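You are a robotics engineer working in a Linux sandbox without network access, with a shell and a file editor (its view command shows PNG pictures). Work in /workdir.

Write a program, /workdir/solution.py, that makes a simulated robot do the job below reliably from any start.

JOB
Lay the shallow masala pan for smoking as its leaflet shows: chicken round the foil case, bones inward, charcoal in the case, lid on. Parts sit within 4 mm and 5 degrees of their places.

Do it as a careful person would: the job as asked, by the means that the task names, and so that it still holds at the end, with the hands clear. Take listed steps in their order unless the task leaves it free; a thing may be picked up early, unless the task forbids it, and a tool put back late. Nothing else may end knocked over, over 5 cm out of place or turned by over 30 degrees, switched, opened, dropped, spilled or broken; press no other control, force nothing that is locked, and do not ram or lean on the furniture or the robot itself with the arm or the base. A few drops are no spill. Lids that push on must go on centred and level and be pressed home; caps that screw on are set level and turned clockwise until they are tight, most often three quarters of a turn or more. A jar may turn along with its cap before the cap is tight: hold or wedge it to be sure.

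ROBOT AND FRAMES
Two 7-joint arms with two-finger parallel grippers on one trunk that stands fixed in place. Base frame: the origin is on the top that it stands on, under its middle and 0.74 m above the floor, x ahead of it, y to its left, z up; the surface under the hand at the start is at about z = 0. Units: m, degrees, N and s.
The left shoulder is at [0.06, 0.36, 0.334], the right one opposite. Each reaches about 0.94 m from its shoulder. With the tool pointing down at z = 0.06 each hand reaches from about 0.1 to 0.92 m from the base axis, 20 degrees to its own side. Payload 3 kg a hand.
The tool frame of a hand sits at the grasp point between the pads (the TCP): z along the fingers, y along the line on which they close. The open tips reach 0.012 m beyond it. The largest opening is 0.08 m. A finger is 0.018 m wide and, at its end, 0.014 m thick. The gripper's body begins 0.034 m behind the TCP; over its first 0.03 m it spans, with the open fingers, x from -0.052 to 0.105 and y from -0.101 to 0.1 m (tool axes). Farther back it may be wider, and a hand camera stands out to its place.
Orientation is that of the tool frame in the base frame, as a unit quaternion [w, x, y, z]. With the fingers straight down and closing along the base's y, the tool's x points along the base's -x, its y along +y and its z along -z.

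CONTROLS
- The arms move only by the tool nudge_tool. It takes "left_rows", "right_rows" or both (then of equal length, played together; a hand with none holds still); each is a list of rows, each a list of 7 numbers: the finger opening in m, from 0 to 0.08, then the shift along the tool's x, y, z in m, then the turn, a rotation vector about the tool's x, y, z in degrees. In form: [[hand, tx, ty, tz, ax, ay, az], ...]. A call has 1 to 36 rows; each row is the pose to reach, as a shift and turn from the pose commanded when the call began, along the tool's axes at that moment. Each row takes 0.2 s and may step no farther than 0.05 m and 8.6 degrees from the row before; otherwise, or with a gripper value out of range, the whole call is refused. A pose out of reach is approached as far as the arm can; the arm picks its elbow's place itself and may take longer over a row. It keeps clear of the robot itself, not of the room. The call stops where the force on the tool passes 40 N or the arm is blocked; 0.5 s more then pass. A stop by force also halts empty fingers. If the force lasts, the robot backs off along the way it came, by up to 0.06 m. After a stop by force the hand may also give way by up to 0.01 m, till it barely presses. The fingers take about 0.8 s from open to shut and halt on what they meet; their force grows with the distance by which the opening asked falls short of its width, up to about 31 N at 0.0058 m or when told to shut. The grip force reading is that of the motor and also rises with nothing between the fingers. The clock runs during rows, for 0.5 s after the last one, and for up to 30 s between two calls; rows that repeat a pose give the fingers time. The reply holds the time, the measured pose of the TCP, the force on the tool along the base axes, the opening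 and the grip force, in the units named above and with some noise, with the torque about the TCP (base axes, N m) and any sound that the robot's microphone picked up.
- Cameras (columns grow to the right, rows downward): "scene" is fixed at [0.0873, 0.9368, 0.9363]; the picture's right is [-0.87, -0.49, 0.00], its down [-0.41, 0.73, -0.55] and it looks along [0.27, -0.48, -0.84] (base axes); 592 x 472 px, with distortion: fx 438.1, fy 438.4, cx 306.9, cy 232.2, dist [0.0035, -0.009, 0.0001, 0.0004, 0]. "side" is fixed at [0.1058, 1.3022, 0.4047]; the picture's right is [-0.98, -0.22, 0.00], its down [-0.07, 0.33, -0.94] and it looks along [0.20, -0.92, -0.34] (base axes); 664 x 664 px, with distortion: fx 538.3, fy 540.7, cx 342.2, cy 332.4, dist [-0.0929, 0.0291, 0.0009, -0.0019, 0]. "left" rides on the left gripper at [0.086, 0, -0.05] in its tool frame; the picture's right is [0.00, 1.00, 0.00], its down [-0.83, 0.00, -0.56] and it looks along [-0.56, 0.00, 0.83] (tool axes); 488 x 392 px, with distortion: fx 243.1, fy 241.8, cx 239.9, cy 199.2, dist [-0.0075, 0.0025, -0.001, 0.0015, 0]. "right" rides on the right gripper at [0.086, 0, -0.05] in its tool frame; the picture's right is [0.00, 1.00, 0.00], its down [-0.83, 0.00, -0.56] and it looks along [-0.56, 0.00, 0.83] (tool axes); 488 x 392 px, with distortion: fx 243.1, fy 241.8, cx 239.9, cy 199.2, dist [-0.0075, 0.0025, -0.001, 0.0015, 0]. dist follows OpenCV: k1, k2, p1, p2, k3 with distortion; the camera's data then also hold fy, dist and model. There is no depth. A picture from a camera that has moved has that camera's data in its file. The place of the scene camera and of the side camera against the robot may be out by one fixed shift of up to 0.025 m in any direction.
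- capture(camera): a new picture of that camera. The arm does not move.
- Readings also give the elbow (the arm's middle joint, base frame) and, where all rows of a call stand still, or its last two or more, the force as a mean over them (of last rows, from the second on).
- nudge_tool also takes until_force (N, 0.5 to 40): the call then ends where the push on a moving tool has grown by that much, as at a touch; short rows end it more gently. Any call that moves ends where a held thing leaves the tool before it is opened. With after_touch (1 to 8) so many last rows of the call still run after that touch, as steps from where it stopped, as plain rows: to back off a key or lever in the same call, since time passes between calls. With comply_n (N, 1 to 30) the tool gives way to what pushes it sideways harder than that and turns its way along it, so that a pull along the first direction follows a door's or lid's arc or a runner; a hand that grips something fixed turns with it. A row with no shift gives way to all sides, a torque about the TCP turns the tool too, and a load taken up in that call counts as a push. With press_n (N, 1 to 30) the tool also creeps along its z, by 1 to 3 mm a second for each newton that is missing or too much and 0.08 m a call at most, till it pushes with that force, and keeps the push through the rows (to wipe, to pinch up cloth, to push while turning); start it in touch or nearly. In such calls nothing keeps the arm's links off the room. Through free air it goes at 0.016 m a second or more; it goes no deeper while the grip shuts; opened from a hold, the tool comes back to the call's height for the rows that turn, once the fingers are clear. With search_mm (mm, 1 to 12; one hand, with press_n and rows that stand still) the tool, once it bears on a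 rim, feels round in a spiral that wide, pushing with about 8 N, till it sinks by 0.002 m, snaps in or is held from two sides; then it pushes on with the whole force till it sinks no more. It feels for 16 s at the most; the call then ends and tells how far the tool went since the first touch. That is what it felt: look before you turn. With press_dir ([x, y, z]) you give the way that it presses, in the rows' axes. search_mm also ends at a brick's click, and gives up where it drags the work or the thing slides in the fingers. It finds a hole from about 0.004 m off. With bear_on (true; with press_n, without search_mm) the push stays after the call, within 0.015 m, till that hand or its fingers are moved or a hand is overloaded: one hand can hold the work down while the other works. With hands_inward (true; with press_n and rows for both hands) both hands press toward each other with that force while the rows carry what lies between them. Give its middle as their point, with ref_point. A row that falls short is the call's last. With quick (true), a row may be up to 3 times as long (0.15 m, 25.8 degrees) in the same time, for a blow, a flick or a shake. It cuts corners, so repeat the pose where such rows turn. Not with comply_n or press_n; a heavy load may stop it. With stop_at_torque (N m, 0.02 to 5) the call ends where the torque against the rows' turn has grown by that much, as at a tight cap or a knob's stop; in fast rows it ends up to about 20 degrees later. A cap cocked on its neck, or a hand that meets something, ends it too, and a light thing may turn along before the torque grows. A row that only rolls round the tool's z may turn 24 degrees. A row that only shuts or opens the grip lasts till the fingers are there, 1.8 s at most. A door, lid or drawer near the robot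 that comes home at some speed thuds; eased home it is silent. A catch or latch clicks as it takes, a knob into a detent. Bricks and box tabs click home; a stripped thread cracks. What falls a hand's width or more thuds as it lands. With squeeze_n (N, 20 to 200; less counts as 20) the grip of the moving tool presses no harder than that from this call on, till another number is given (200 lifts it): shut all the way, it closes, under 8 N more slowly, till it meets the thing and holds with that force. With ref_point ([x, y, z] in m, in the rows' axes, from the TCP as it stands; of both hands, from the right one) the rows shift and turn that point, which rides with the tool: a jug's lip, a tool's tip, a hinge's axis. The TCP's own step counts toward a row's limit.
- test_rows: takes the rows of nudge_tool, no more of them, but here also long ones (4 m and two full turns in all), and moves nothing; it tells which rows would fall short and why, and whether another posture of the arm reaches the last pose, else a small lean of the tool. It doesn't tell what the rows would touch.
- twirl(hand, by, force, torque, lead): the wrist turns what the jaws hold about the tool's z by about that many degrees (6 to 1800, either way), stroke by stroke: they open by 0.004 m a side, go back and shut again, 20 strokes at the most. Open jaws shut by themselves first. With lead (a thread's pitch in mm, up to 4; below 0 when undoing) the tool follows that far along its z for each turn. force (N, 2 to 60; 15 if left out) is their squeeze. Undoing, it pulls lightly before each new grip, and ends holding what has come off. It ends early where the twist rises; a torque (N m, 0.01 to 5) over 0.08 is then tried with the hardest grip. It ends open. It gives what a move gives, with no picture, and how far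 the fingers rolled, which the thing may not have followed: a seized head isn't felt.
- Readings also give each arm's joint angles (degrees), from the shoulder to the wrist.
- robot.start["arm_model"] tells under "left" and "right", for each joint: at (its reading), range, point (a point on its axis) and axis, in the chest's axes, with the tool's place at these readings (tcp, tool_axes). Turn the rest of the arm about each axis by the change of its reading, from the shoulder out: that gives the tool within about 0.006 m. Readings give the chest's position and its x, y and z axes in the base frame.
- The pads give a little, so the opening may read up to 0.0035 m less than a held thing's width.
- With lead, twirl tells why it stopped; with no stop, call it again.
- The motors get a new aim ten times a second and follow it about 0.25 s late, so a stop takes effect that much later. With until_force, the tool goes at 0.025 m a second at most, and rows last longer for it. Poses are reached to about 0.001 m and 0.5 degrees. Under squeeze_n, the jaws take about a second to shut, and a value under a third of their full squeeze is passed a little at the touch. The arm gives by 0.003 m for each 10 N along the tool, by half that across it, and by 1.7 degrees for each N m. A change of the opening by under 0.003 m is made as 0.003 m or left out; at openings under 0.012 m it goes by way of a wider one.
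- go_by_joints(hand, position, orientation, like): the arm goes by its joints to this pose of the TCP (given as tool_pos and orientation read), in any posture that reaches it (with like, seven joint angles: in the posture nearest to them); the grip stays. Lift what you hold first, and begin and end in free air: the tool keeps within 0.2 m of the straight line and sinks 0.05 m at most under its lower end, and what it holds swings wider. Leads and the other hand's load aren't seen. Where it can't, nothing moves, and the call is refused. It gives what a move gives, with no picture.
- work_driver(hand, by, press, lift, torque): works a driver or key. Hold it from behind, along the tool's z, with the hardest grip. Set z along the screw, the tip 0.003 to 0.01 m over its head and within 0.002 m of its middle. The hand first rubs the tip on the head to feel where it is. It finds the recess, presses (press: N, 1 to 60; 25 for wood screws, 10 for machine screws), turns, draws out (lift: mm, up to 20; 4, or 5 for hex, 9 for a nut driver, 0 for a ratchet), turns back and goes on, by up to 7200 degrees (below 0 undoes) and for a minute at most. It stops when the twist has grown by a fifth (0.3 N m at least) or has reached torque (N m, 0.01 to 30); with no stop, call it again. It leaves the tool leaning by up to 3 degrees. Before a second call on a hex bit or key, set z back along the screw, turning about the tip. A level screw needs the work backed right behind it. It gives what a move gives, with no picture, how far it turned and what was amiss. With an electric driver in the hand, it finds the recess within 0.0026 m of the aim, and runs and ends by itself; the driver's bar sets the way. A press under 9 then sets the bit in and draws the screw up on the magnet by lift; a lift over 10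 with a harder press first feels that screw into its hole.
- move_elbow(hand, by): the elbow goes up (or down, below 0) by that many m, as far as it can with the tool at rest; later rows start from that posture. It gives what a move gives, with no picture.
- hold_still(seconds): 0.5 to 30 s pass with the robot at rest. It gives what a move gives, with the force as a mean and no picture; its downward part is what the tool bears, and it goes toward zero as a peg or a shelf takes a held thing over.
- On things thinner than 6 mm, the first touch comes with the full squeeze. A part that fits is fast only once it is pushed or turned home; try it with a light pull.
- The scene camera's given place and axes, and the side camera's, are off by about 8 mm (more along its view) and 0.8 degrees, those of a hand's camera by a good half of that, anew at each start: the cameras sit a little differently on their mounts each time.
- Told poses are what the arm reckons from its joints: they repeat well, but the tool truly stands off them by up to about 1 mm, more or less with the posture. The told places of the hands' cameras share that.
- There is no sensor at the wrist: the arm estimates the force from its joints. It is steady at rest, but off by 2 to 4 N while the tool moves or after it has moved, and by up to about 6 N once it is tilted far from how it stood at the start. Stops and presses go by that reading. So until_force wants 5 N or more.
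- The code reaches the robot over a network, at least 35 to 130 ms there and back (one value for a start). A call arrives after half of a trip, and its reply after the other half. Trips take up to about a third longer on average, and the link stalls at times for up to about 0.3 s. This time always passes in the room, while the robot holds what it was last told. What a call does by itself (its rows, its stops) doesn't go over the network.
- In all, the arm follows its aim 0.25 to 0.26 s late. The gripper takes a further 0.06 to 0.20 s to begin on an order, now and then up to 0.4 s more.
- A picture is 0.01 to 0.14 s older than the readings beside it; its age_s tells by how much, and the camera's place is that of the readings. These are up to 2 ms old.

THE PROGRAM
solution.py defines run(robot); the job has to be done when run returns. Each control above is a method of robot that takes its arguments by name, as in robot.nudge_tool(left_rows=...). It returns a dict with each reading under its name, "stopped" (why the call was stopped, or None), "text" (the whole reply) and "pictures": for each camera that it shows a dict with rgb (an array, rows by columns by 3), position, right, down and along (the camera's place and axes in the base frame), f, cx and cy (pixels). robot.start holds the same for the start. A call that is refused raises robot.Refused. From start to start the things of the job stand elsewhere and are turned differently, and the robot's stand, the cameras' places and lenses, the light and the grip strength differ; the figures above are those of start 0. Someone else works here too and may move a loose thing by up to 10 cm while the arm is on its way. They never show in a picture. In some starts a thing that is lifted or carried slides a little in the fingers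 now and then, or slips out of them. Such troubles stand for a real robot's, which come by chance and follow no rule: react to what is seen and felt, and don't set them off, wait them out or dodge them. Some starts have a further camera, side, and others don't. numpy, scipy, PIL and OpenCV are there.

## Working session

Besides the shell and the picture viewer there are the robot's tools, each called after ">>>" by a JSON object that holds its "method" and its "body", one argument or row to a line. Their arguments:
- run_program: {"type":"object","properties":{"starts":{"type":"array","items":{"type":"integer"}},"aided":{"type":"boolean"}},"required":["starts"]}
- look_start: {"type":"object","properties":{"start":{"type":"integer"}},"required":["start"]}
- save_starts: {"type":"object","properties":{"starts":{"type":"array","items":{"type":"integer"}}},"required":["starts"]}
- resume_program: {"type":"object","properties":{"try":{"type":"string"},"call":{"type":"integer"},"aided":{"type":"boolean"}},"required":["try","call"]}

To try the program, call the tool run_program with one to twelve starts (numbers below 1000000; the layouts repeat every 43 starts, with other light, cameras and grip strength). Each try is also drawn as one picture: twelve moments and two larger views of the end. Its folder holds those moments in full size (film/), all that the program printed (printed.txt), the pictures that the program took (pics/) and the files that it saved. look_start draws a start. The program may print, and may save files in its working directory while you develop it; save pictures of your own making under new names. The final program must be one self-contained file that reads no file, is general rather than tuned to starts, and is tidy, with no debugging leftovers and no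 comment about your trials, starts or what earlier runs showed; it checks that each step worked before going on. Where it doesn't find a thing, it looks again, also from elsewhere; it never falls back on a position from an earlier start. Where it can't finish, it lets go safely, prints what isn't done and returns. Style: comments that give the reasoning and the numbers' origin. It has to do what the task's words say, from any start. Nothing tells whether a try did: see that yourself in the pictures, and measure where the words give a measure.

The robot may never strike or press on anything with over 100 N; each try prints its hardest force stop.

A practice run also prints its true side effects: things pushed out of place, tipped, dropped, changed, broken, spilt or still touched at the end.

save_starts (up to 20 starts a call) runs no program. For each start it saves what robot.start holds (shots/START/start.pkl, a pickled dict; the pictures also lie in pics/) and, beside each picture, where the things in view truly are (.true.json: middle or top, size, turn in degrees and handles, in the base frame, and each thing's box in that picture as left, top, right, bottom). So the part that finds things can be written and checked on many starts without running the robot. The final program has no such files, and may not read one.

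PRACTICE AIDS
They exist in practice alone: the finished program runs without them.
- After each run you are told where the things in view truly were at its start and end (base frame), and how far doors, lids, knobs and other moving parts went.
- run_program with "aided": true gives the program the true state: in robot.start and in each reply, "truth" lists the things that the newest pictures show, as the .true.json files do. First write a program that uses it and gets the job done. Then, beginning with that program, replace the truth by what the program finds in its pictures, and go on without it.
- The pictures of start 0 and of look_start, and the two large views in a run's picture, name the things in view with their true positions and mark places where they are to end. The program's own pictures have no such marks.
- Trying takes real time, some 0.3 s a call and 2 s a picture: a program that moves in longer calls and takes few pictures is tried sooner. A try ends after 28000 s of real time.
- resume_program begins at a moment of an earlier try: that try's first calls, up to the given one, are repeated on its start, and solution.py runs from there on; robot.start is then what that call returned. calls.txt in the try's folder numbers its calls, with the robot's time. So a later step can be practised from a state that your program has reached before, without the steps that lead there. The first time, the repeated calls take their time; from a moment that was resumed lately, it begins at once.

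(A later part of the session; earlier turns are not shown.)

```bash
cd /workdir; ls; cat exp.sh; wc -l src/*.py; cat src/00_dev.py src/10_base.py
```

```text
__pycache__
aik.py
coalmatch.py
dump.py
dv.py
e1.py
e2.py
e3.py
e4.py
e5.py
e6.py
e7.py
exp.sh
fake.py
hull.py
hull2.py
hull3.py
leaf1.npy
lib.py
models.pkl
models2.pkl
mont.py
pics
reach.py
rect.py
runs
shots
solution.py
src
start0
t1.py
t2.py
truth.py
v
#!/bin/bash
# usage: exp.sh experiment.py  -> solution.py
cd /workdir; cat src/00_dev.py src/10_base.py src/20_motion.py $(ls src/3*.py src/4*.py 2>/dev/null) src/dev_help.py $1 > solution.py; python3 -m py_compile solution.py
    1 src/00_dev.py
   87 src/10_base.py
  305 src/20_motion.py
   36 src/30_picture.py
   32 src/dev_help.py
  461 total
def DEV(*a): print(*a)
import cv2
import numpy as np
from scipy import ndimage
from scipy.optimize import least_squares
from scipy.spatial.transform import Rotation


class Failed(Exception):
    """A step that could not be done."""


# ---------------------------------------------------------------- geometry

def rot_z(degrees):
    """Turn(s) about z; an array of angles gives an array of matrices."""
    a = np.radians(degrees)
    c, s, o = np.cos(a), np.sin(a), np.zeros_like(a)
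    return np.moveaxis(np.array([[c, -s, o], [s, c, o], [o, o, o + 1]]), (0, 1), (-2, -1))


def rot_y(degrees):
    a = np.radians(degrees)
    c, s, o = np.cos(a), np.sin(a), np.zeros_like(a)
    return np.moveaxis(np.array([[c, o, s], [o, o + 1, o], [-s, o, c]]), (0, 1), (-2, -1))


def rot_vec(radians):
    return cv2.Rodrigues(np.asarray(radians, float))[0]


class Pose:
    """A place p and a turn R. a @ b chains poses; pose(points) carries points."""

    def __init__(self, p=(0, 0, 0), R=np.eye(3)):
        self.p, self.R = np.array(p, float), np.array(R, float)

    def __matmul__(self, other):
        return Pose(self(other.p), self.R @ other.R)

    def __call__(self, points):
        return np.asarray(points) @ self.R.T + self.p

    def inv(self):
        return Pose(-self.R.T @ self.p, self.R.T)

    def shifted(self, by):
        return Pose(self.p + by, self.R)

    def at_height(self, z):
        return Pose([self.p[0], self.p[1], z], self.R)

    def nudged(self, step):
        """Shifted by step[:3] and turned about its own origin by step[3:] (outer axes)."""
        return Pose(self.p + step[:3], rot_vec(step[3:]) @ self.R)

    def gap(self, other):
        """Distance in m and angle in degrees to another pose."""
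        angle = Rotation.from_matrix(self.R.T @ other.R).magnitude()
        return float(np.linalg.norm(self.p - other.p)), float(np.degrees(angle))

    @property
    def yaw(self):
        return float(np.degrees(np.arctan2(self.R[1, 0], self.R[0, 0])))


def flat(x, y, z, yaw=0.0):
    return Pose([x, y, z], rot_z(yaw))


def pointing_down(yaw, lean=0.0):
    """Tool axes with the fingers down and the hand's camera out toward the heading yaw.

    A positive lean tips the hand away from that heading, which lifts the camera.
    """
    return rot_z(yaw) @ rot_y(-lean) @ np.diag([1.0, -1.0, -1.0])


def circle(radius, z, count):
    a = np.linspace(0, 2 * np.pi, count, endpoint=False)
    return np.c_[radius * np.cos(a), radius * np.sin(a), np.full(count, z)]


def segment_distance(points, a, b):
    """Distance of points (..., n, 3) from the segment(s) a-b (..., 3)."""
    a, b = np.asarray(a, float)[..., None, :], np.asarray(b, float)[..., None, :]
    t = ((points - a) * (b - a)).sum(-1) / ((b - a) ** 2).sum(-1)
    return np.linalg.norm(points - a - np.clip(t, 0, 1)[..., None] * (b - a), axis=-1)
```

```bash
cd /workdir; cat src/20_motion.py
```

```text
# ---------------------------------------------------------------- the arms

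# The chain of start["arm_model"] with all joints at zero: axes alternate between z and y.
UPPER_ARM = np.array([0.0825, 0.0, 0.316])
FOREARM = np.array([-0.0825, 0.0, 0.384])
WRIST_TO_TCP = np.array([-0.088, 0.0, 0.207])
CAMERA_AT = np.array([0.086, 0.0, -0.05])
TIP_REACH, FINGER_HALF_WIDTH, FINGER_THICKNESS = 0.012, 0.009, 0.014
TRAVEL_FLOOR = 0.080    # the pan's rim, the tallest loose thing, is 0.075 high
TRAVEL_GAP = 0.012      # kept from everything on a way by joints
WALL_X = 0.735          # where the top meets the wall behind it


def hand_balls(opening):
    """The hand as balls (x, y, z, radius) in the tool frame, from the gripper's given spans."""
    balls = []
    for side in (-1, 1):
        y = side * (opening / 2 + FINGER_THICKNESS / 2)
        balls += [(x, y, 0.005, 0.007) for x in (-0.003, 0.003)]
        balls += [(0, y + side * 0.002, -0.008, 0.010), (0, y + side * 0.007, -0.024, 0.012)]
    for y in np.linspace(-0.084, 0.084, 9):
        balls += [(0, y, -0.054, 0.020), (-0.011, y, -0.08, 0.020), (0.011, y, -0.08, 0.020)]
    balls += [(-0.036, 0, -0.066, 0.017), (-0.036, 0, -0.09, 0.017),      # cable plug
              (0.086, 0, -0.054, 0.022), (0.055, 0, -0.075, 0.012),       # camera and its stalk
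              (0, 0, -0.13, 0.046), (0, 0.065, -0.128, 0.032), (0, -0.03, -0.128, 0.03),
              (0, 0, -0.18, 0.05), (0, 0, -0.225, 0.052)]                 # flange and last joint
    return np.array(balls)


class Arm:
    """One arm: its kinematics, its ways through the room and the calls that move it."""

    def __init__(self, robot, side, room):
        self.robot, self.side, self.room = robot, side, room
        model = robot.start["arm_model"][side]
        self.limits = np.array(model["range"], float)
        self.shoulder = np.array(robot.start["chest position"]) + model["point"][0]
        self.sense = np.sign(model["axis"][0][2])    # the left arm's z joints count backward
        self.load = np.zeros((0, 4))                 # balls round what the hand holds
        self.random = np.random.default_rng(0)
        self.reply = robot.start
        self.aim = self.pose                         # the commanded pose, from which rows count
        self.opening = min(self.width, 0.08)         # the commanded opening

    # -- readings

    @property
    def pose(self):
        w, x, y, z = self.reply[self.side + "_orientation"]
        return Pose(self.reply[self.side + "_tool_pos"], Rotation.from_quat([x, y, z, w]).as_matrix())

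    @property
    def joints(self):
        return np.array(self.reply[self.side + "_joint angles"], float)

    @property
    def width(self):
        return float(self.reply[self.side + "_grip_width"])

    # -- kinematics

    def frames(self, q):
        """TCP, tool axes, elbow and wrist for joint angles (n, 7)."""
        upper = rot_z(self.sense * q[:, 0]) @ rot_y(q[:, 1]) @ rot_z(self.sense * q[:, 2])
        fore = upper @ rot_y(q[:, 3])
        hand = fore @ rot_z(self.sense * q[:, 4]) @ rot_y(q[:, 5])
        elbow = self.shoulder + upper @ UPPER_ARM
        wrist = elbow + fore @ FOREARM
        return wrist + hand @ WRIST_TO_TCP, hand @ rot_z(self.sense * q[:, 6]), elbow, wrist

    def postures(self, pose):
        """All postures for a pose: four for each angle of the last joint, NaN where there is none."""
        q7 = np.arange(self.limits[6, 0] + 2, self.limits[6, 1], 3.0)
        hand = pose.R @ rot_z(-self.sense * q7)
        span = pose.p - hand @ WRIST_TO_TCP - self.shoulder
        a, b = np.linalg.norm(UPPER_ARM), np.linalg.norm(FOREARM)
        found = []
        with np.errstate(invalid="ignore"):
            # The distance from shoulder to wrist fixes the elbow's bend; the same vector,
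            # seen from the forearm and from the hand, then fixes the two wrist joints.
            q4 = np.degrees(np.arccos(((span ** 2).sum(1) - a * a - b * b) / (2 * a * b))
                            + np.arctan2(UPPER_ARM[0], UPPER_ARM[2]) - np.arctan2(FOREARM[0], FOREARM[2]))
            in_fore = rot_y(-q4) @ UPPER_ARM + FOREARM
            in_hand = np.einsum("nij,ni->nj", hand, span)
            for wrist_way in (1, -1):
                q6 = np.degrees(wrist_way * np.arccos(in_fore[:, 2] / np.hypot(in_hand[:, 0], in_hand[:, 2]))
                                - np.arctan2(in_hand[:, 0], in_hand[:, 2]))
                bent = np.einsum("nij,nj->ni", rot_y(q6), in_hand)
                q5 = np.degrees(np.arctan2(0, in_fore[:, 0]) - np.arctan2(bent[:, 1], bent[:, 0]))
                upper = hand @ rot_y(-q6) @ rot_z(-q5) @ rot_y(-q4)
                for way in (1, -1):
                    q1 = np.degrees(np.arctan2(way * upper[:, 1, 2], way * upper[:, 0, 2]))
                    q2 = way * np.degrees(np.arccos(upper[:, 2, 2]))
                    q3 = np.degrees(np.arctan2(way * upper[:, 2, 1], -way * upper[:, 2, 0]))
                    found.append(np.c_[self.sense * q1, q2, self.sense * q3, q4, self.sense * q5, q6, q7])
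        middle = self.limits.mean(1)
        return (np.vstack(found) - middle + 180) % 360 - 180 + middle

    def slack(self, q):
        """Degrees to the nearest joint limit."""
        return np.nan_to_num(np.minimum(q - self.limits[:, 0], self.limits[:, 1] - q).min(-1), nan=-1.0)

    # -- clearance

    def balls(self, q, load=None):
        """Centres (n, m, 3) and radii of the balls round hand, load, forearm and upper arm."""
        tcp, axes, elbow, wrist = self.frames(q)
        hand = np.vstack([hand_balls(0.08), self.load if load is None else load])
        joint7 = tcp - axes[:, :, 2] * WRIST_TO_TCP[2]
        links = [(wrist + joint7) / 2] + [wrist + (elbow - wrist) * t for t in (0, 0.15, 0.3, 0.5, 0.75, 1)]
        links.append((elbow + self.shoulder) / 2)
        centres = np.concatenate([tcp[:, None] + np.einsum("nij,mj->nmi", axes, hand[:, :3]),
                                  np.stack(links, 1)], 1)
        # The wrist and the forearm's lower part bulge to one side, hence their larger balls.
        return centres, np.r_[hand[:, 3], 0.06, 0.085, 0.09, 0.075, 0.075, 0.08, 0.11, 0.08]

    def clearance(self, q, load=None, floor=TRAVEL_FLOOR):
        """The least gap of each posture to the room, the other arm and this arm's own column."""
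        centres, radii = self.balls(q, load)
        gaps = np.minimum(self.room.distance(centres), centres[..., 2] - floor) - radii
        other = self.room.arms["right" if self.side == "left" else "left"]
        theirs, their_radii = other.balls(other.joints[None])
        big = their_radii > 0.019
        apart = np.linalg.norm(centres[:, :, None] - theirs[0, big], axis=-1) - their_radii[big]
        gaps = np.minimum(gaps, apart.min(-1) - radii - 0.02)
        gaps = np.minimum(gaps, segment_distance(centres, other.shoulder * [1, 1, 0], other.shoulder) - 0.13 - radii)

        # Against itself only the hand and the wrist count: the joint limits part the rest.
        outer, outer_radii = centres[:, :-6], radii[:-6]
        cross = rot_z(self.sense * q[:, 0]) @ np.array([0, 0.065, 0])
        _, _, elbow, wrist = self.frames(q)
        own = np.minimum.reduce([
            segment_distance(outer, self.shoulder * [1, 1, 0], self.shoulder) - 0.075,
            segment_distance(outer, self.shoulder * [1, 1, 0.1] - [0.01, 0, 0], self.shoulder * [1, 1, 0.1] - [0.08, 0, 0]) - 0.10,
            segment_distance(outer, self.shoulder - cross, self.shoulder + cross) - 0.07,
            segment_distance(outer, np.broadcast_to(self.shoulder, elbow.shape), elbow) - 0.07]) - outer_radii
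        palm = centres[:, :len(hand_balls(0.08)) - 2]
        folded = segment_distance(palm, elbow, wrist + (elbow - wrist) * 0.2) - 0.07 - radii[:palm.shape[1]]
        return np.minimum.reduce([gaps.min(1), own.min(1), folded.min(1)])

    # -- planning

    def options(self, stroke, load=None):
        """Postures at stroke[0] from which the arm can follow the stroke's poses, with their costs.

        Near its own column the arm has little slack, and no one posture reaches all of
        the pan; so each stroke gets the posture that keeps farthest from the limits.
        """
        poses = [stroke[0]]
        for a, b in zip(stroke, stroke[1:]):
            count = int(np.ceil(a.gap(b)[0] / 0.03 + 1e-6))
            turn = Rotation.from_matrix(b.R @ a.R.T).as_rotvec()
            poses += [a.nudged(np.r_[b.p - a.p, turn] * (i + 1) / count) for i in range(count)]
        after = None
        for i, pose in reversed(list(enumerate(poses))):
            q = self.postures(pose)
            q = q[self.slack(q) > 1.5]
            if len(q) and i == 0:
                q = q[self.clearance(q, load) > TRAVEL_GAP]
            elif len(q):
                q = q[self.clearance(q, np.zeros((0, 4)), floor=-1.0) > 0.002]
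            # Slack beyond 15 degrees gains nothing; an elbow swung far to the side is awkward.
            cost = 12 * np.maximum(0, 15 - self.slack(q)) + 2 * np.maximum(0, np.abs(q[:, 1]) - 55)
            if after is not None:
                swing = np.abs(q[:, None] - after[0]).max(-1)
                onward = np.maximum(after[1], cost[:, None]) + np.where(swing < 22, swing ** 2 / 10, np.inf)
                cost = onward.min(1, initial=np.inf)
            after = q[np.isfinite(cost)], cost[np.isfinite(cost)]
        return after

    def way_is_free(self, a, b, gap):
        q = np.linspace(a, b, int(np.abs(b - a).max() / 2.5) + 2)
        if self.clearance(q[::4]).min() < gap or self.clearance(q).min() < gap:
            return False
        # What is carried stays within 55 degrees of hanging straight down.
        return not len(self.load) or self.frames(q)[1][:, 2, 2].max() < -np.cos(np.radians(55))

    def plan(self, goal):
        """A free way in joint space: two random trees grown toward each other, then shortened."""
        start = self.joints
        gap = min(TRAVEL_GAP, self.clearance(np.array([start, goal])).min() - 0.002)
        way = [start, goal] if self.way_is_free(start, goal, gap) else None
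        trees = [[[start]], [[goal]]]
        for turn in range(0 if way else 600):
            sample = start + (goal - start) * self.random.random() + self.random.normal(0, 12 + turn / 8, 7)
            sample = np.clip(sample, self.limits[:, 0] + 4, self.limits[:, 1] - 4)
            if self.clearance(sample[None])[0] < TRAVEL_GAP:
                continue
            joined = []
            for tree in trees:
                branch = min(tree, key=lambda b: np.abs(b[-1] - sample).sum())
                if self.way_is_free(branch[-1], sample, gap):
                    tree.append(branch + [sample])
                    joined.append(branch)
            if len(joined) == 2:
                way = joined[0] + [sample] + joined[1][::-1]
                break
        i = 0
        while way and i + 2 < len(way):
            if self.way_is_free(way[i], way[i + 2], gap):
                del way[i + 1]
            else:
                i += 1
        return way

    # -- moving

    def travel(self, stroke, then=None):
        """Go by joints to stroke[0], in a posture fit for the stroke (and near to those in then)."""
        postures, cost = self.options(stroke)
        cost = cost + 0.35 * np.abs(postures - self.joints).sum(1)
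        if then is not None and len(postures):
            cost += (0.7 * np.abs(postures[:, None] - then[0]).sum(-1) + then[1]).min(1)
        tried = []
        for goal in postures[np.argsort(cost)]:
            if len(tried) == 4:
                break
            if any(np.abs(goal - other).max() < 40 for other in tried):
                continue
            tried.append(goal)
            way = self.plan(goal)
            if way and self.follow(way):
                self.move(stroke[0])
                if len(stroke) == 1 or self.can_follow(stroke[1:]):
                    return
        raise Failed("the %s arm finds no way to %s" % (self.side, stroke[-1].p.round(3)))

    def follow(self, way):
        """go_by_joints picks its own way on a long move, so it is led in short legs."""
        for a, b in zip(way, way[1:]):
            for q in np.linspace(a, b, int(np.ceil(np.abs(b - a).max() / 35 + 1e-6)) + 1)[1:]:
                tcp, axes, _, _ = self.frames(q[None])
                x, y, z, w = Rotation.from_matrix(axes[0]).as_quat().tolist()
                try:
                    self.reply = self.robot.go_by_joints(hand=self.side, position=tcp[0].tolist(),
                                                         orientation=[w, x, y, z], like=q.tolist())
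                except self.robot.Refused as refusal:
                    print("joint move refused:", refusal)
                    DEV("REFUSED", self.joints.round().tolist(), q.round().tolist())
                    return False
                DEV("leg", q.round(), (self.joints - q).round(), self.reply["stopped"], self.reply["clock"])
                self.aim = self.pose
                if self.reply["stopped"]:
                    raise Failed("the %s arm met something: %s" % (self.side, self.reply["stopped"]))
        return True

    def rows(self, poses, step):
        """Rows along straight lines through the poses, counted from the commanded pose."""
        rows, last = [], self.aim
        for pose in poses:
            distance, angle = last.gap(pose)
            count = int(max(1, np.ceil(distance / step), np.ceil(angle / 7)))
            change = np.r_[pose.p - last.p, Rotation.from_matrix(pose.R @ last.R.T).as_rotvec()]
            for i in range(count):
                row = self.aim.inv() @ last.nudged(change * (i + 1) / count)
                rows.append([self.opening, *row.p.tolist(),
                             *Rotation.from_matrix(row.R).as_rotvec(degrees=True).tolist()])
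            last = pose
        return rows

    def can_follow(self, poses):
        reply = self.robot.test_rows(**{self.side + "_rows": self.rows(poses, 0.03)})
        DEV("test", reply["text"][:300])
        return "every row is in reach" in reply["text"]

    def move(self, *poses, step=0.03, **limits):
        """Move in straight lines; False if the tool was stopped or fell short."""
        self.reply = self.robot.nudge_tool(**{self.side + "_rows": self.rows(poses, step)}, **limits)
        distance, angle = self.pose.gap(poses[-1])
        arrived = not self.reply["stopped"] and distance < 0.003 and angle < 2
        DEV("move", poses[-1].p.round(4), ((self.pose.p - poses[-1].p) * 1000).round(1), round(angle, 1), self.joints.round(), self.reply[self.side + "_ft_force"], self.width, self.reply["stopped"])
        self.aim = poses[-1] if arrived else self.pose
        return arrived

    def set_grip(self, opening, **limits):
        self.opening = float(np.clip(opening, 0.0, 0.08))
        self.reply = self.robot.nudge_tool(**{self.side + "_rows": [[self.opening] + [0.0] * 6] * 2}, **limits)
        DEV("grip", opening, self.width, self.reply[self.side + "_grasp_force"], self.reply["stopped"])


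class Room:
    """What the arms must keep clear of, beyond the top and the loose things on it."""

    def __init__(self, robot):
        self.arms = {side: Arm(robot, side, self) for side in ("left", "right")}
        self.leaflet = None

    def distance(self, points):
        x, z = points[..., 0], points[..., 2]
        # The switch stands 0.015 out of the wall, from 0.38 up.
        gaps = WALL_X - x - 0.015 * (z > 0.33)
        # The mast rises from a clamp between the arms and leans back.
        gaps = np.minimum(gaps, segment_distance(points, [0, 0, 0], [-0.15, 0, 1.0]) - 0.09)
        # A leaflet is a wedge: 0.42 wide, 0.265 high, its face leaning back by 30 degrees.
        # Until it has been seen, it may stand anywhere along the wall.
        if self.leaflet is None:
            depth, aside = x - 0.51, np.zeros_like(x)
        else:
            local = self.leaflet.inv()(points)
            depth, aside = local[..., 0], np.abs(local[..., 1]) - 0.21
        outside = np.stack([0.5 * z - 0.866 * depth, aside, z - 0.265])
        wedge = np.linalg.norm(np.maximum(outside, 0), axis=0) + np.minimum(outside.max(0), 0)
        return np.minimum(gaps, wedge)
```

```bash
cd /workdir; cat src/30_picture.py src/dev_help.py e7.py dv.py truth.py mont.py
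```

```text
# ---------------------------------------------------------------- pictures

class Picture:
    """A picture with its camera. mount is the camera's true pose in its told one."""

    def __init__(self, data, mount=None, opening=None):
        self.rgb = np.asarray(data["rgb"], np.float32)
        self.told = Pose(data["position"], np.array([data["right"], data["down"], data["along"]]).T)
        self.pose = self.told @ (mount or Pose())
        self.K = np.array([[data["f"], 0, data["cx"]], [0, data.get("fy", data["f"]), data["cy"]], [0, 0, 1]])
        self.dist = np.array(data.get("dist", [0.0] * 5), float)
        self.opening = opening

    def project(self, points):
        """Pixels (..., 2) of points in the base frame; far outside for those behind or beside it."""
        local = self.pose.inv()(points)
        x, y = np.moveaxis(local[..., :2] / np.maximum(local[..., 2:], 1e-4), -1, 0)
        k1, k2, p1, p2, k3 = self.dist
        r2 = np.minimum(x * x + y * y, 2.0)
        gain = 1 + r2 * (k1 + r2 * (k2 + r2 * k3))
        x, y = (x * gain + 2 * p1 * x * y + p2 * (r2 + 2 * x * x),
                y * gain + 2 * p2 * x * y + p1 * (r2 + 2 * y * y))
        return np.stack([x * self.K[0, 0] + self.K[0, 2], y * self.K[1, 1] + self.K[1, 2]], -1)

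    def rays(self, pixels):
        """Unit directions (n, 3) of pixels, in the camera's own axes."""
        plane = cv2.undistortPoints(np.asarray(pixels, float).reshape(-1, 1, 2), self.K, self.dist)[:, 0]
        rays = np.c_[plane, np.ones(len(plane))]
        return rays / np.linalg.norm(rays, axis=1, keepdims=True)

    def on_level(self, pixels, z):
        """Where the pixels' rays meet the height z."""
        rays = self.rays(pixels) @ self.pose.R.T
        return self.pose.p + rays * (z - self.pose.p[2]) / np.minimum(rays[:, 2:], -1e-3)

np.set_printoptions(suppress=True,linewidth=220)
def tr(rep,name,near=None):
    T=[t for t in rep['truth'] if name in t['name']]
    if near is not None: T.sort(key=lambda t:np.linalg.norm(np.array(t['centre'][:2])-near[:2]))
    return T[0] if T else None
def tpose(t): return flat(*t['centre'],t['yaw'])
def park(room):
    R=room.arms['right']; R.travel([Pose([0.40,-0.42,0.36],pointing_down(180))])
import pickle
LOG=[]
def snap(robot,L,tag,name=None,near=None):
    r=robot.capture(camera='left')
    LOG.append((tag,dict({k:v for k,v in L.reply.items()},**r)))
    if name:
        t=tr(r,name,near if near is not None else L.pose.p)
        if t:
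            rel=Pose(L.pose.p,rot_z(L.pose.yaw)).inv()(t['centre'])
            print('SNAP',tag,t['centre'],t['yaw'],t['tilt'],t['foot_top_z'],'rel',(rel*1000).round(1),round((t['yaw']-L.pose.yaw+180)%360-180,1),'w',L.width)
    return r
def run(robot):
    try: work(robot)
    finally: pickle.dump(LOG,open('log.pkl','wb'))
def view_pose(t,az,el,d):
    R=pointing_down(az,el-56); cam=np.array(t)+rot_z(az)@[d*np.cos(np.radians(el)),0,d*np.sin(np.radians(el))]
    return Pose(cam-R@CAMERA_AT,R)
def setup(robot):
    room=Room(robot); S=robot.start
    lf=tr(S,'smoking'); p=tr(S,'masala')
    room.leaflet=flat(*lf['centre'][:2],0,lf['yaw']+90)@flat(-0.0965,0,0) if lf else flat(0.53,p['centre'][1]+0.19,0)
    park(room)
    return room,room.arms['left'],S
def rot_x(d): return rot_vec([np.radians(d),0,0])
def best(L,sts):
    c=[L.options(st)[1].min(initial=np.inf) for st in sts]; print('COST',np.round(c)); return sts[int(np.argmin(np.array(c)+5*np.arange(len(c))))]
def pick(robot,L,g,w,tag,name,**k):
    L.set_grip(w); L.travel([g.at_height(0.12),g]); snap(robot,L,f'{tag} hover',name); L.move(g.at_height(g.p[2]+0.04)); snap(robot,L,f'{tag} low',name)
    L.move(g,step=0.008); snap(robot,L,f'{tag} round',name); L.set_grip(0,squeeze_n=k.get('sq',20)); L.move(g.at_height(0.13)); snap(robot,L,f'{tag} up',name)
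def put(robot,L,st,tag,name,near,play=0.008):
    g=st[-1]; L.travel(st); snap(robot,L,f'{tag} over',name); L.move(*st[1:-1],g.shifted([0,0,0.02])); snap(robot,L,f'{tag} near',name)
    L.move(g,step=0.003); print('FORCE',L.reply['left_ft_force'],((L.pose.p-g.p)*1000).round(1)); L.set_grip(L.width+play); L.load=np.zeros((0,4))
    L.move(g.shifted([0,0,0.035]),step=0.01); snap(robot,L,f'{tag} off',name,near); L.move(*st[-2::-1]); return snap(robot,L,f'{tag} set',name,near)
def work(robot):
    room,L,S=setup(robot)
    p=tr(S,'masala'); pan=flat(*p['centre'][:2],0,(p['yaw']+90)%180-90)
    c=np.array(tr(S,'case')['centre'])
    pick(robot,L,Pose([c[0],c[1],0.024],pointing_down(180)),0.08,'case','case')
    g=Pose([*pan.p[:2],0.032],pointing_down(180)); put(robot,L,[g.at_height(0.13),g],'case','case',pan.p,0.012)
    drums=sorted([t for t in S['truth'] if 'drum' in t['name']],key=lambda t:t['centre'][0])
    chunks=sorted([t for t in S['truth'] if 'thigh' in t['name']],key=lambda t:t['centre'][0])
    mid=np.mean([t['centre'] for t in drums+chunks],0)
    jobs=list(zip(drums,(10,130,250,50,170,290),[0.075]*6))+list(zip(chunks,(90,210,330),[0.083]*3))
    for i,(t,a,r) in enumerate(jobs):
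        name='drum' if i<6 else 'thigh'; lean=35 if i<6 else 38
        grip=Pose([0.077-r,0,0.002],pointing_down(0,lean)); P=tpose(t)
        if name=='thigh':
            g=P@Pose([0,0,0.004],pointing_down(90)); pick(robot,L,g,0.064,f'{i}pre',name); g2=g.shifted(P.R@[0,0.08,0.0003])
            P=tpose(tr(put(robot,L,[g2.at_height(0.12),g2],f'{i}pre',name,g2.p),name,g2.p))
        pick(robot,L,P@grip,0.044 if i<6 else 0.052,i,name)
        goal=pan@Pose(rot_z(a)@[r,0,P.p[2]+0.0043],rot_z(a)); g=goal@grip; L.load=np.array([[*(grip.inv()([x,0,0])),0.017] for x in (-0.025,0,0.022)])
        st=best(L,[[g.at_height(0.12).shifted(-s*goal.R[:,0]),g.at_height(0.07).shifted(-0.002*goal.R[:,0]),g] for s in (0.005,0.05)])
        t=tr(put(robot,L,st,i,name,goal.p),name,goal.p); print('RESULT',i,a,(goal.inv()(t['centre'])*1000).round(1),round((t['yaw']-goal.yaw+180)%360-180,1),t['tilt'])
    for az in (180,90,-90):
        try: L.travel([view_pose([*(pan.p+rot_z(az)@[-0.03,0,0])[:2],0.02],az,80,0.24)]); snap(robot,L,'pan')
        except Failed as e: print('SKIP',e)
    c=tr(S,'charcoal'); M=flat(*c['centre'][:2],0.012,c['yaw']-90)
    G=min([Pose([0,0,0.005],pointing_down(y)) for y in (0,180)],key=lambda G:L.options([(M@G).at_height(0.12),M@G])[1].min(initial=np.inf))
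    pick(robot,L,M@G,0.045,'coal0','charcoal')
    G2=Pose([0.010,0,0.006],pointing_down(180,52)); UP=Pose([0,0,0.0045],rot_y(-92))
    cands=[flat(mid[0],mid[1],0.016,y) for y in range(0,360,45)]
    cs=[L.options([(W@G2).at_height(0.13),W@G2])[1].min(initial=np.inf) for W in cands]; print('COSTS',np.round(cs)); W=cands[int(np.argmin(cs))]
    g=W@G; c=tr(put(robot,L,[g.at_height(0.12),g],'coal0','charcoal',W.p),'charcoal'); M=flat(*c['centre'],c['yaw']-90)
    pick(robot,L,M@G2,0.04,'coal1','charcoal')
    st=best(L,[[(W@UP@G2).at_height(0.14),W@UP@G2] for W in cands])
    c=tr(put(robot,L,st,'coal1','charcoal',W.p),'charcoal'); print(c); B=tpose(c)
    for az in (180,90,0,-90):
        for el in (80,40):
            g=view_pose(B.p,az,el,0.125)
            try: L.travel([g.at_height(0.13),g]); L.move(g); snap(robot,L,f'stand {az} {el}','charcoal'); L.move(g.at_height(0.13))
            except Failed as e: print('SKIP',e)
    G3=Pose([0,0,0.0165+0.012-0.007],pointing_down(180)); pick(robot,L,B@G3,0.04,'coal2','charcoal')
    g=pan@Pose([0,0,0.009+0.0168])@G3; print(tr(put(robot,L,[g.at_height(0.13),g],'coal2','charcoal',pan.p,0.005),'charcoal'))
    c=tr(S,'lid')['centre']; g=Pose([c[0],c[1],0.05],pointing_down(180)); pick(robot,L,g,0.06,'lid','lid',sq=200)
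    L.move(g.at_height(0.16)); g=Pose([*pan.p[:2],0.16],pointing_down(180)); L.move(g); snap(robot,L,'lid over','lid'); L.move(g.at_height(0.132)); snap(robot,L,'lid near','lid')
    L.move(g.at_height(0.105),step=0.001,until_force=9); print('LID',L.pose.p,L.reply['left_ft_force']); L.set_grip(0.06); snap(robot,L,'lid open','lid'); L.move(g.at_height(0.2)); snap(robot,L,'lid set','lid')
import glob,pickle,json,sys
for f in ['src/00_dev.py','src/10_base.py','src/20_motion.py']+sorted(glob.glob('src/[3-7]*.py'))+['src/dev_help.py']: exec(compile(open(f).read(),f,'exec'))
from mont import mont
def log(run): return pickle.load(open(glob.glob(f'runs/{run}_*/log.pkl')[0],'rb'))
import pickle,json,glob,sys
import numpy as np
def things(s):
    T={}
    for f in glob.glob(f'shots/{s}/pics/*.true.json'):
        for t in json.load(open(f))['things']: T[(t['name'],tuple(t['centre']))]=t
    return [T[k] for k in sorted(T)]
if __name__=='__main__':
  for s in list(range(46))+[86,87]:
    T=things(s); d=pickle.load(open(f'shots/{s}/start.pkl','rb'))
    o=f'{s:2d} '
    for n in ['pan','lid','case','charcoal','leaflet']:
        t=[t for t in T if (t['name'].endswith(n) or t['name'].startswith(n))]
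        o+=f' {n}:'+(f"{t[0]['centre'][0]:.3f},{t[0]['centre'][1]:.3f},{t[0]['yaw']:4.0f}" if t else '------')
    c=[t for t in T if 'marin' in t['name']]
    m=np.mean([t['centre'] for t in c],0)
    o+=f" tray {m[0]:.3f},{m[1]:.3f},{np.mean([t['yaw'] for t in c]):3.0f} n{len(c)} R{d['right_tool_pos'][:2]} {len(d['pictures'])}"
    print(o)
  print({(t['name'],tuple(t['size'])) for s in range(43) for t in things(s)})
import sys,cv2,numpy as np
def mont(files,out,cols=3,w=592,labels=None):
    ims=[]
    for i,f in enumerate(files):
        im=cv2.imread(f) if isinstance(f,str) else f
        if im is None: im=np.zeros((100,100,3),np.uint8)
        im=cv2.resize(im,(w,int(im.shape[0]*w/im.shape[1])),interpolation=cv2.INTER_AREA if w<im.shape[1] else cv2.INTER_CUBIC)
        lab=labels[i] if labels else (f if isinstance(f,str) else '')
        cv2.putText(im,str(lab)[-38:],(3,14),0,0.45,(0,255,0),1)
        ims.append(im)
    h=max(i.shape[0] for i in ims)
    ims=[np.pad(i,((0,h-i.shape[0]),(0,0),(0,0))) for i in ims]
    while len(ims)%cols: ims.append(np.zeros_like(ims[0]))
    cv2.imwrite(out,np.vstack([np.hstack(ims[i:i+cols]) for i in range(0,len(ims),cols)]))
if __name__=='__main__':
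    mont(sys.argv[4:],sys.argv[1],int(sys.argv[2]),int(sys.argv[3]))
```

```bash
cd /workdir; python3 truth.py; cat shots/1/pics/*scene.true.json | head -c 2500
```

```text
 0  pan:0.336,0.457,   0 lid:0.237,0.158,  83 case:0.562,0.346,   3 charcoal:0.447,0.028, -53 leaflet:------ tray 0.297,0.728,  0 n9 R[0.6061, 0.0213] 4
 1  pan:0.303,0.458,  -1 lid:0.304,0.179, -88 case:0.490,0.121,-113 charcoal:0.509,0.343, 102 leaflet:0.627,0.653, -89 tray 0.327,0.749,  2 n9 R[0.6357, 0.0036] 4
 2  pan:0.318,0.457,   3 lid:0.328,0.177, -92 case:0.600,0.370,-109 charcoal:0.541,0.216, -27 leaflet:------ tray 0.333,0.736, -5 n9 R[0.592, 0.0499] 4
 3  pan:0.337,0.447,  -3 lid:0.215,0.140,-178 case:0.520,0.174,  23 charcoal:0.399,0.226,-118 leaflet:------ tray 0.302,0.747,  5 n9 R[0.4851, 0.0095] 4
 4  pan:0.336,0.529,  -5 lid:0.249,0.228,   2 case:0.508,0.222,-103 charcoal:0.588,0.442,-165 leaflet:------ tray 0.304,0.803, -1 n9 R[0.4768, 0.0893] 4
 5  pan:0.324,0.451,   3 lid:0.317,0.155, -90 case:0.596,0.245,   0 charcoal:0.560,0.363, 146 leaflet:------ tray 0.318,0.746, -8 n9 R[0.5352, 0.0013] 4
 6  pan:0.312,0.502,   5 lid:0.263,0.184,  92 case:0.676,0.266,  11 charcoal:0.499,0.149,  53 leaflet:------ tray 0.346,0.806,  5 n9 R[0.615, 0.0086] 4
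 7  pan:0.327,0.454,-178 lid:0.319,0.156, -81 case:0.572,0.289,  28 charcoal:0.572,0.168, 146 leaflet:------ tray 0.359,0.755, -2 n9 R[0.5483, 0.0241] 4
 8  pan:0.331,0.459,   0 lid:0.293,0.155,-178 case:0.572,0.275,-121 charcoal:0.455,0.275, -96 leaflet:------ tray 0.243,0.740, -5 n9 R[0.5973, 0.0135] 4
 9  pan:0.339,0.457,  -1 lid:0.239,0.162, -99 case:0.562,0.299,-167 charcoal:0.440,0.261,-152 leaflet:------ tray 0.323,0.758, -1 n9 R[0.4843, 0.0173] 4
10  pan:0.326,0.458,  -2 lid:0.251,0.156, -82 case:0.591,0.299, 165 charcoal:0.540,0.135, 133 leaflet:------ tray 0.337,0.766, -1 n9 R[0.4834, 0.0354] 4
11  pan:0.300,0.464,  -1 lid:0.249,0.154, 163 case:0.556,0.354,  68 charcoal:0.659,0.229, 151 leaflet:------ tray 0.356,0.732, -4 n9 R[0.544, 0.0961] 4
12  pan:0.335,0.444,   0 lid:0.274,0.145, -85 case:0.580,0.353,  44 charcoal:0.534,0.183,-116 leaflet:------ tray 0.319,0.733,-11 n9 R[0.5491, 0.1076] 4
13  pan:0.322,0.459,  -3 lid:0.268,0.163, -86 case:0.511,0.271, -86 charcoal:0.560,0.341,  -2 leaflet:------ tray 0.324,0.740, -4 n9 R[0.484, 0.0363] 4
14  pan:0.330,0.460,  -3 lid:0.381,0.136,  85 case:0.647,0.230,  21 charcoal:0.615,0.319,-117 leaflet:------ tray 0.301,0.743,  1 n9 R[0.5917, 0.0361] 4
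15  pan:0.296,0.446,  -3 lid:0.205,0.142,  91 case:0.463,0.200, 144 charcoal:0.460,0.023, -92 leaflet:0.634,-0.380, -90 tray 0.293,0.733,  8 n9 R[0.6942, -0.36] 4
16  pan:0.335,0.455,   0 lid:0.251,0.172, 178 case:0.640,0.257,   9 charcoal:0.587,0.337,  -5 leaflet:------ tray 0.317,0.738,-12 n9 R[0.625, 0.0516] 4
17  pan:0.319,0.419,   1 lid:0.242,0.135, -85 case:0.530,0.226,  58 charcoal:0.439,0.091, -54 leaflet:0.634,-0.380, -90 tray 0.283,0.731, 15 n9 R[0.6945, -0.3601] 4
18  pan:0.346,0.453,   0 lid:0.338,0.162,  85 case:0.621,0.381, -37 charcoal:0.591,0.251,-179 leaflet:------ tray 0.340,0.730, -3 n9 R[0.554, 0.0784] 4
19  pan:0.302,0.463,   1 lid:0.363,0.158, -81 case:0.591,0.351, -77 charcoal:0.623,0.229,-138 leaflet:------ tray 0.352,0.742, -5 n9 R[0.4788, 0.0793] 4
20  pan:0.326,0.460,   2 lid:0.207,0.158,  91 case:0.545,0.153, -94 charcoal:0.459,0.227,  59 leaflet:------ tray 0.353,0.743,  5 n9 R[0.5969, 0.0632] 4
21  pan:0.334,0.453,  -2 lid:0.224,0.167, -94 case:0.496,0.201, -93 charcoal:0.429,0.127, -85 leaflet:0.625,0.637, -88 tray 0.318,0.767,  1 n9 R[0.5512, 0.0998] 4
22  pan:0.323,0.453,  -1 lid:0.291,0.153,-105 case:0.529,0.113, -46 charcoal:0.548,0.360, -92 leaflet:------ tray 0.260,0.733,  5 n9 R[0.5968, 0.009] 4
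23  pan:0.345,0.450,   0 lid:0.308,0.161, 177 case:0.589,0.132,  79 charcoal:0.586,0.289, 119 leaflet:------ tray 0.305,0.711, -1 n9 R[0.5544, 0.0779] 4
24  pan:0.317,0.457,   1 lid:0.301,0.161,-177 case:0.586,0.281, -19 charcoal:0.506,0.187,-175 leaflet:------ tray 0.262,0.750,  2 n9 R[0.6301, 0.0483] 4
25  pan:0.326,0.449,   0 lid:0.288,0.174, -91 case:0.573,0.321, 122 charcoal:0.459,0.123, -84 leaflet:------ tray 0.342,0.768, -1 n9 R[0.4852, 0.007] 4
26  pan:0.345,0.450,   0 lid:0.247,0.140,-178 case:0.609,0.236, -74 charcoal:0.580,0.144,  27 leaflet:------ tray 0.348,0.746,  1 n9 R[0.5399, 0.0847] 4
27  pan:0.314,0.450,   4 lid:0.234,0.156, -85 case:0.488,0.245, 129 charcoal:0.645,0.299,-148 leaflet:------ tray 0.319,0.756,  0 n9 R[0.5468, 0.0376] 4
28  pan:0.326,0.464,  -1 lid:0.249,0.140,  -6 case:0.655,0.250,  56 charcoal:0.470,0.296, 128 leaflet:------ tray 0.360,0.726,  2 n9 R[0.5334, 0.0474] 4
29  pan:0.333,0.059,  -2 lid:0.352,-0.246,-104 case:0.596,-0.287, 135 charcoal:0.637,-0.117, 110 leaflet:0.628,0.237, -91 tray 0.348,0.364, -2 n9 R[0.4852, -0.0156] 4
30  pan:0.329,0.434,   8 lid:0.268,0.143, -89 case:0.625,0.240,   1 charcoal:0.447,0.093, -64 leaflet:------ tray 0.360,0.752, -1 n9 R[0.5536, 0.0847] 4
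31  pan:0.321,0.503,  -3 lid:0.332,0.210, -97 case:0.590,0.329,-172 charcoal:0.535,0.192, 105 leaflet:------ tray 0.261,0.774,  0 n9 R[0.4799, 0.0724] 4
32  pan:0.338,0.062,  -1 lid:0.342,-0.228, -86 case:0.636,-0.051,-172 charcoal:0.525,-0.273, -67 leaflet:0.623,0.244, -89 tray 0.334,0.339,  0 n9 R[0.561, -0.0192] 4
33  pan:0.321,0.535,   0 lid:0.312,0.239, -84 case:0.570,0.341, -56 charcoal:0.579,0.489,  68 leaflet:------ tray 0.256,0.800, -4 n9 R[0.5218, 0.0149] 4
34  pan:0.345,0.450,   0 lid:0.242,0.144,   0 case:0.607,0.326,-145 charcoal:0.569,0.129,   9 leaflet:------ tray 0.330,0.738,  1 n9 R[0.5914, 0.0773] 4
35  pan:0.327,0.452, 174 lid:0.313,0.146,-177 case:0.514,0.262, 179 charcoal:0.618,0.298, -30 leaflet:------ tray 0.315,0.738, -2 n9 R[0.5583, 0.0481] 4
36  pan:0.340,0.455,  -2 lid:0.242,0.149, -97 case:0.485,0.172,  26 charcoal:0.588,0.342, -96 leaflet:------ tray 0.227,0.744,  0 n9 R[0.4836, 0.0401] 4
37  pan:0.345,0.450,   0 lid:0.306,0.160,  83 case:0.525,0.135,  53 charcoal:0.590,0.218,-122 leaflet:------ tray 0.311,0.745, 10 n9 R[0.5685, 0.0914] 4
38  pan:0.321,0.504,  -3 lid:0.281,0.180, -86 case:0.517,0.215, -87 charcoal:0.547,0.380,  64 leaflet:------ tray 0.335,0.784, -5 n9 R[0.5524, 0.0912] 4
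39  pan:0.332,0.443,   4 lid:0.214,0.138,  84 case:0.525,0.236, -82 charcoal:0.433,0.098,  39 leaflet:------ tray 0.331,0.729, -7 n9 R[0.5977, 0.0473] 4
40  pan:0.336,0.455,  -2 lid:0.254,0.153,-170 case:0.596,0.189,-125 charcoal:0.631,0.102, -89 leaflet:------ tray 0.261,0.729, -1 n9 R[0.5576, 0.0458] 4
41  pan:0.327,0.442,   1 lid:0.300,0.155, -92 case:0.559,0.321,  -2 charcoal:0.500,0.134, -40 leaflet:------ tray 0.304,0.744, -3 n9 R[0.5531, 0.0863] 4
42  pan:0.319,0.451,   1 lid:0.249,0.157, -95 case:0.531,0.182, 153 charcoal:0.600,0.318,  37 leaflet:------ tray 0.281,0.720,  4 n9 R[0.5528, 0.0888] 4
43  pan:0.336,0.457,   0 lid:0.237,0.158,  83 case:0.562,0.346,   3 charcoal:0.447,0.028, -53 leaflet:------ tray 0.297,0.728,  0 n9 R[0.517, 0.0309] 4
44  pan:0.303,0.458,  -2 lid:0.304,0.178, -88 case:0.490,0.120,-113 charcoal:0.509,0.342, 102 leaflet:------ tray 0.327,0.749,  2 n9 R[0.5364, 0.0594] 4
45  pan:0.318,0.457,   3 lid:0.328,0.177, -92 case:0.600,0.370,-109 charcoal:0.541,0.216, -27 leaflet:------ tray 0.333,0.736, -5 n9 R[0.5491, 0.1102] 4
86  pan:0.336,0.457,   0 lid:0.237,0.158,  83 case:0.562,0.346,   3 charcoal:0.447,0.028, -53 leaflet:------ tray 0.297,0.728,  0 n9 R[0.6091, 0.0737] 4
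87  pan:0.303,0.458,  -2 lid:0.304,0.178, -88 case:0.490,0.120,-113 charcoal:0.509,0.342, 102 leaflet:------ tray 0.327,0.749,  2 n9 R[0.4843, 0.028] 4
{"time_s": 0.0, "things": [{"name": "shallow masala pan", "centre": [0.303, 0.458, 0.038], "size": [0.334, 0.246, 0.075], "yaw": -1.0, "tilt": 0, "foot_top_z": [0.0, 0.075], "box": [309, 160, 470, 307]}, {"name": "marinated drumstick", "centre": [0.227, 0.814, 0.019], "size": [0.078, 0.035, 0.03], "yaw": -2.0, "tilt": 0, "foot_top_z": [0.004, 0.035], "box": [191, 361, 227, 413]}, {"name": "marinated drumstick", "centre": [0.229, 0.746, 0.019], "size": [0.078, 0.035, 0.03], "yaw": -2.0, "tilt": 0, "foot_top_z": [0.004, 0.035], "box": [234, 338, 270, 387]}, {"name": "marinated thigh chunk", "centre": [0.23, 0.678, 0.02], "size": [0.049, 0.04, 0.032], "yaw": -2.0, "tilt": 0, "foot_top_z": [0.004, 0.036], "box": [278, 321, 312, 357]}, {"name": "marinated drumstick", "centre": [0.325, 0.817, 0.019], "size": [0.078, 0.035, 0.03], "yaw": 2.0, "tilt": 0, "foot_top_z": [0.004, 0.035], "box": [159, 314, 194, 360]}, {"name": "marinated drumstick", "centre": [0.327, 0.749, 0.019], "size": [0.078, 0.035, 0.03], "yaw": 2.0, "tilt": 0, "foot_top_z": [0.004, 0.035], "box": [200, 293, 235, 337]}, {"name": "marinated thigh chunk", "centre": [0.328, 0.681, 0.02], "size": [0.049, 0.04, 0.032], "yaw": 2.0, "tilt": 0, "foot_top_z": [0.004, 0.036], "box": [242, 277, 274, 311]}, {"name": "marinated drumstick", "centre": [0.423, 0.82, 0.019], "size": [0.078, 0.035, 0.03], "yaw": 6.0, "tilt": 0, "foot_top_z": [0.004, 0.035], "box": [130, 272, 164, 313]}, {"name": "marinated drumstick", "centre": [0.425, 0.752, 0.019], "size": [0.078, 0.035, 0.03], "yaw": 6.0, "tilt": 0, "foot_top_z": [0.004, 0.035], "box": [169, 253, 204, 293]}, {"name": "marinated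 thigh chunk", "centre": [0.426, 0.684, 0.02], "size": [0.049, 0.04, 0.032], "yaw": 6.0, "tilt": 0, "foot_top_z": [0.004, 0.036], "box": [210, 239, 241, 269]}, {"name": "pleated foil case", "centre": [0.49, 0.121, 0.015], "size": [0.064, 0.064, 0.029], "yaw": -113.0, "tilt": 0, "foot_top_z": [0.0, 0.029], "box": [445, 100, 480, 129]}, {"name": "charcoal chunk", "centre": [0.509, 0.343, 0.012], "size": [0.027, 0.024, 0.034], "yaw": 102.0, "tilt": 92, "foot_top_z": [-0.001, 0.025], "box": [354, 143, 377, 161]}, {"name": "domed pan lid", "centre": [0.304, 0.179, 0.029], "size": [0.249, 0.249, 0.058], "yaw": -88.0, "tilt": 0, "foot_top_z": [0.0, 0.058], "box": [437, 138, 551, 234]}, {"name": "green tikka cube", "centre": [0.446, -0.055, 0.026], "size": [0.031, 0.031, 0.027], "yaw": -83.0, "tilt": 0, "foot_top_z": [0.012, 0.039], "box": [532, Traceback (most recent call last):
  File "/workdir/truth.py", line 19, in <module>
    print({(t['name'],tuple(t['size'])) for s in range(43) for t in things(s)})
                            ~^^^^^^^^
KeyError: 'size'
```

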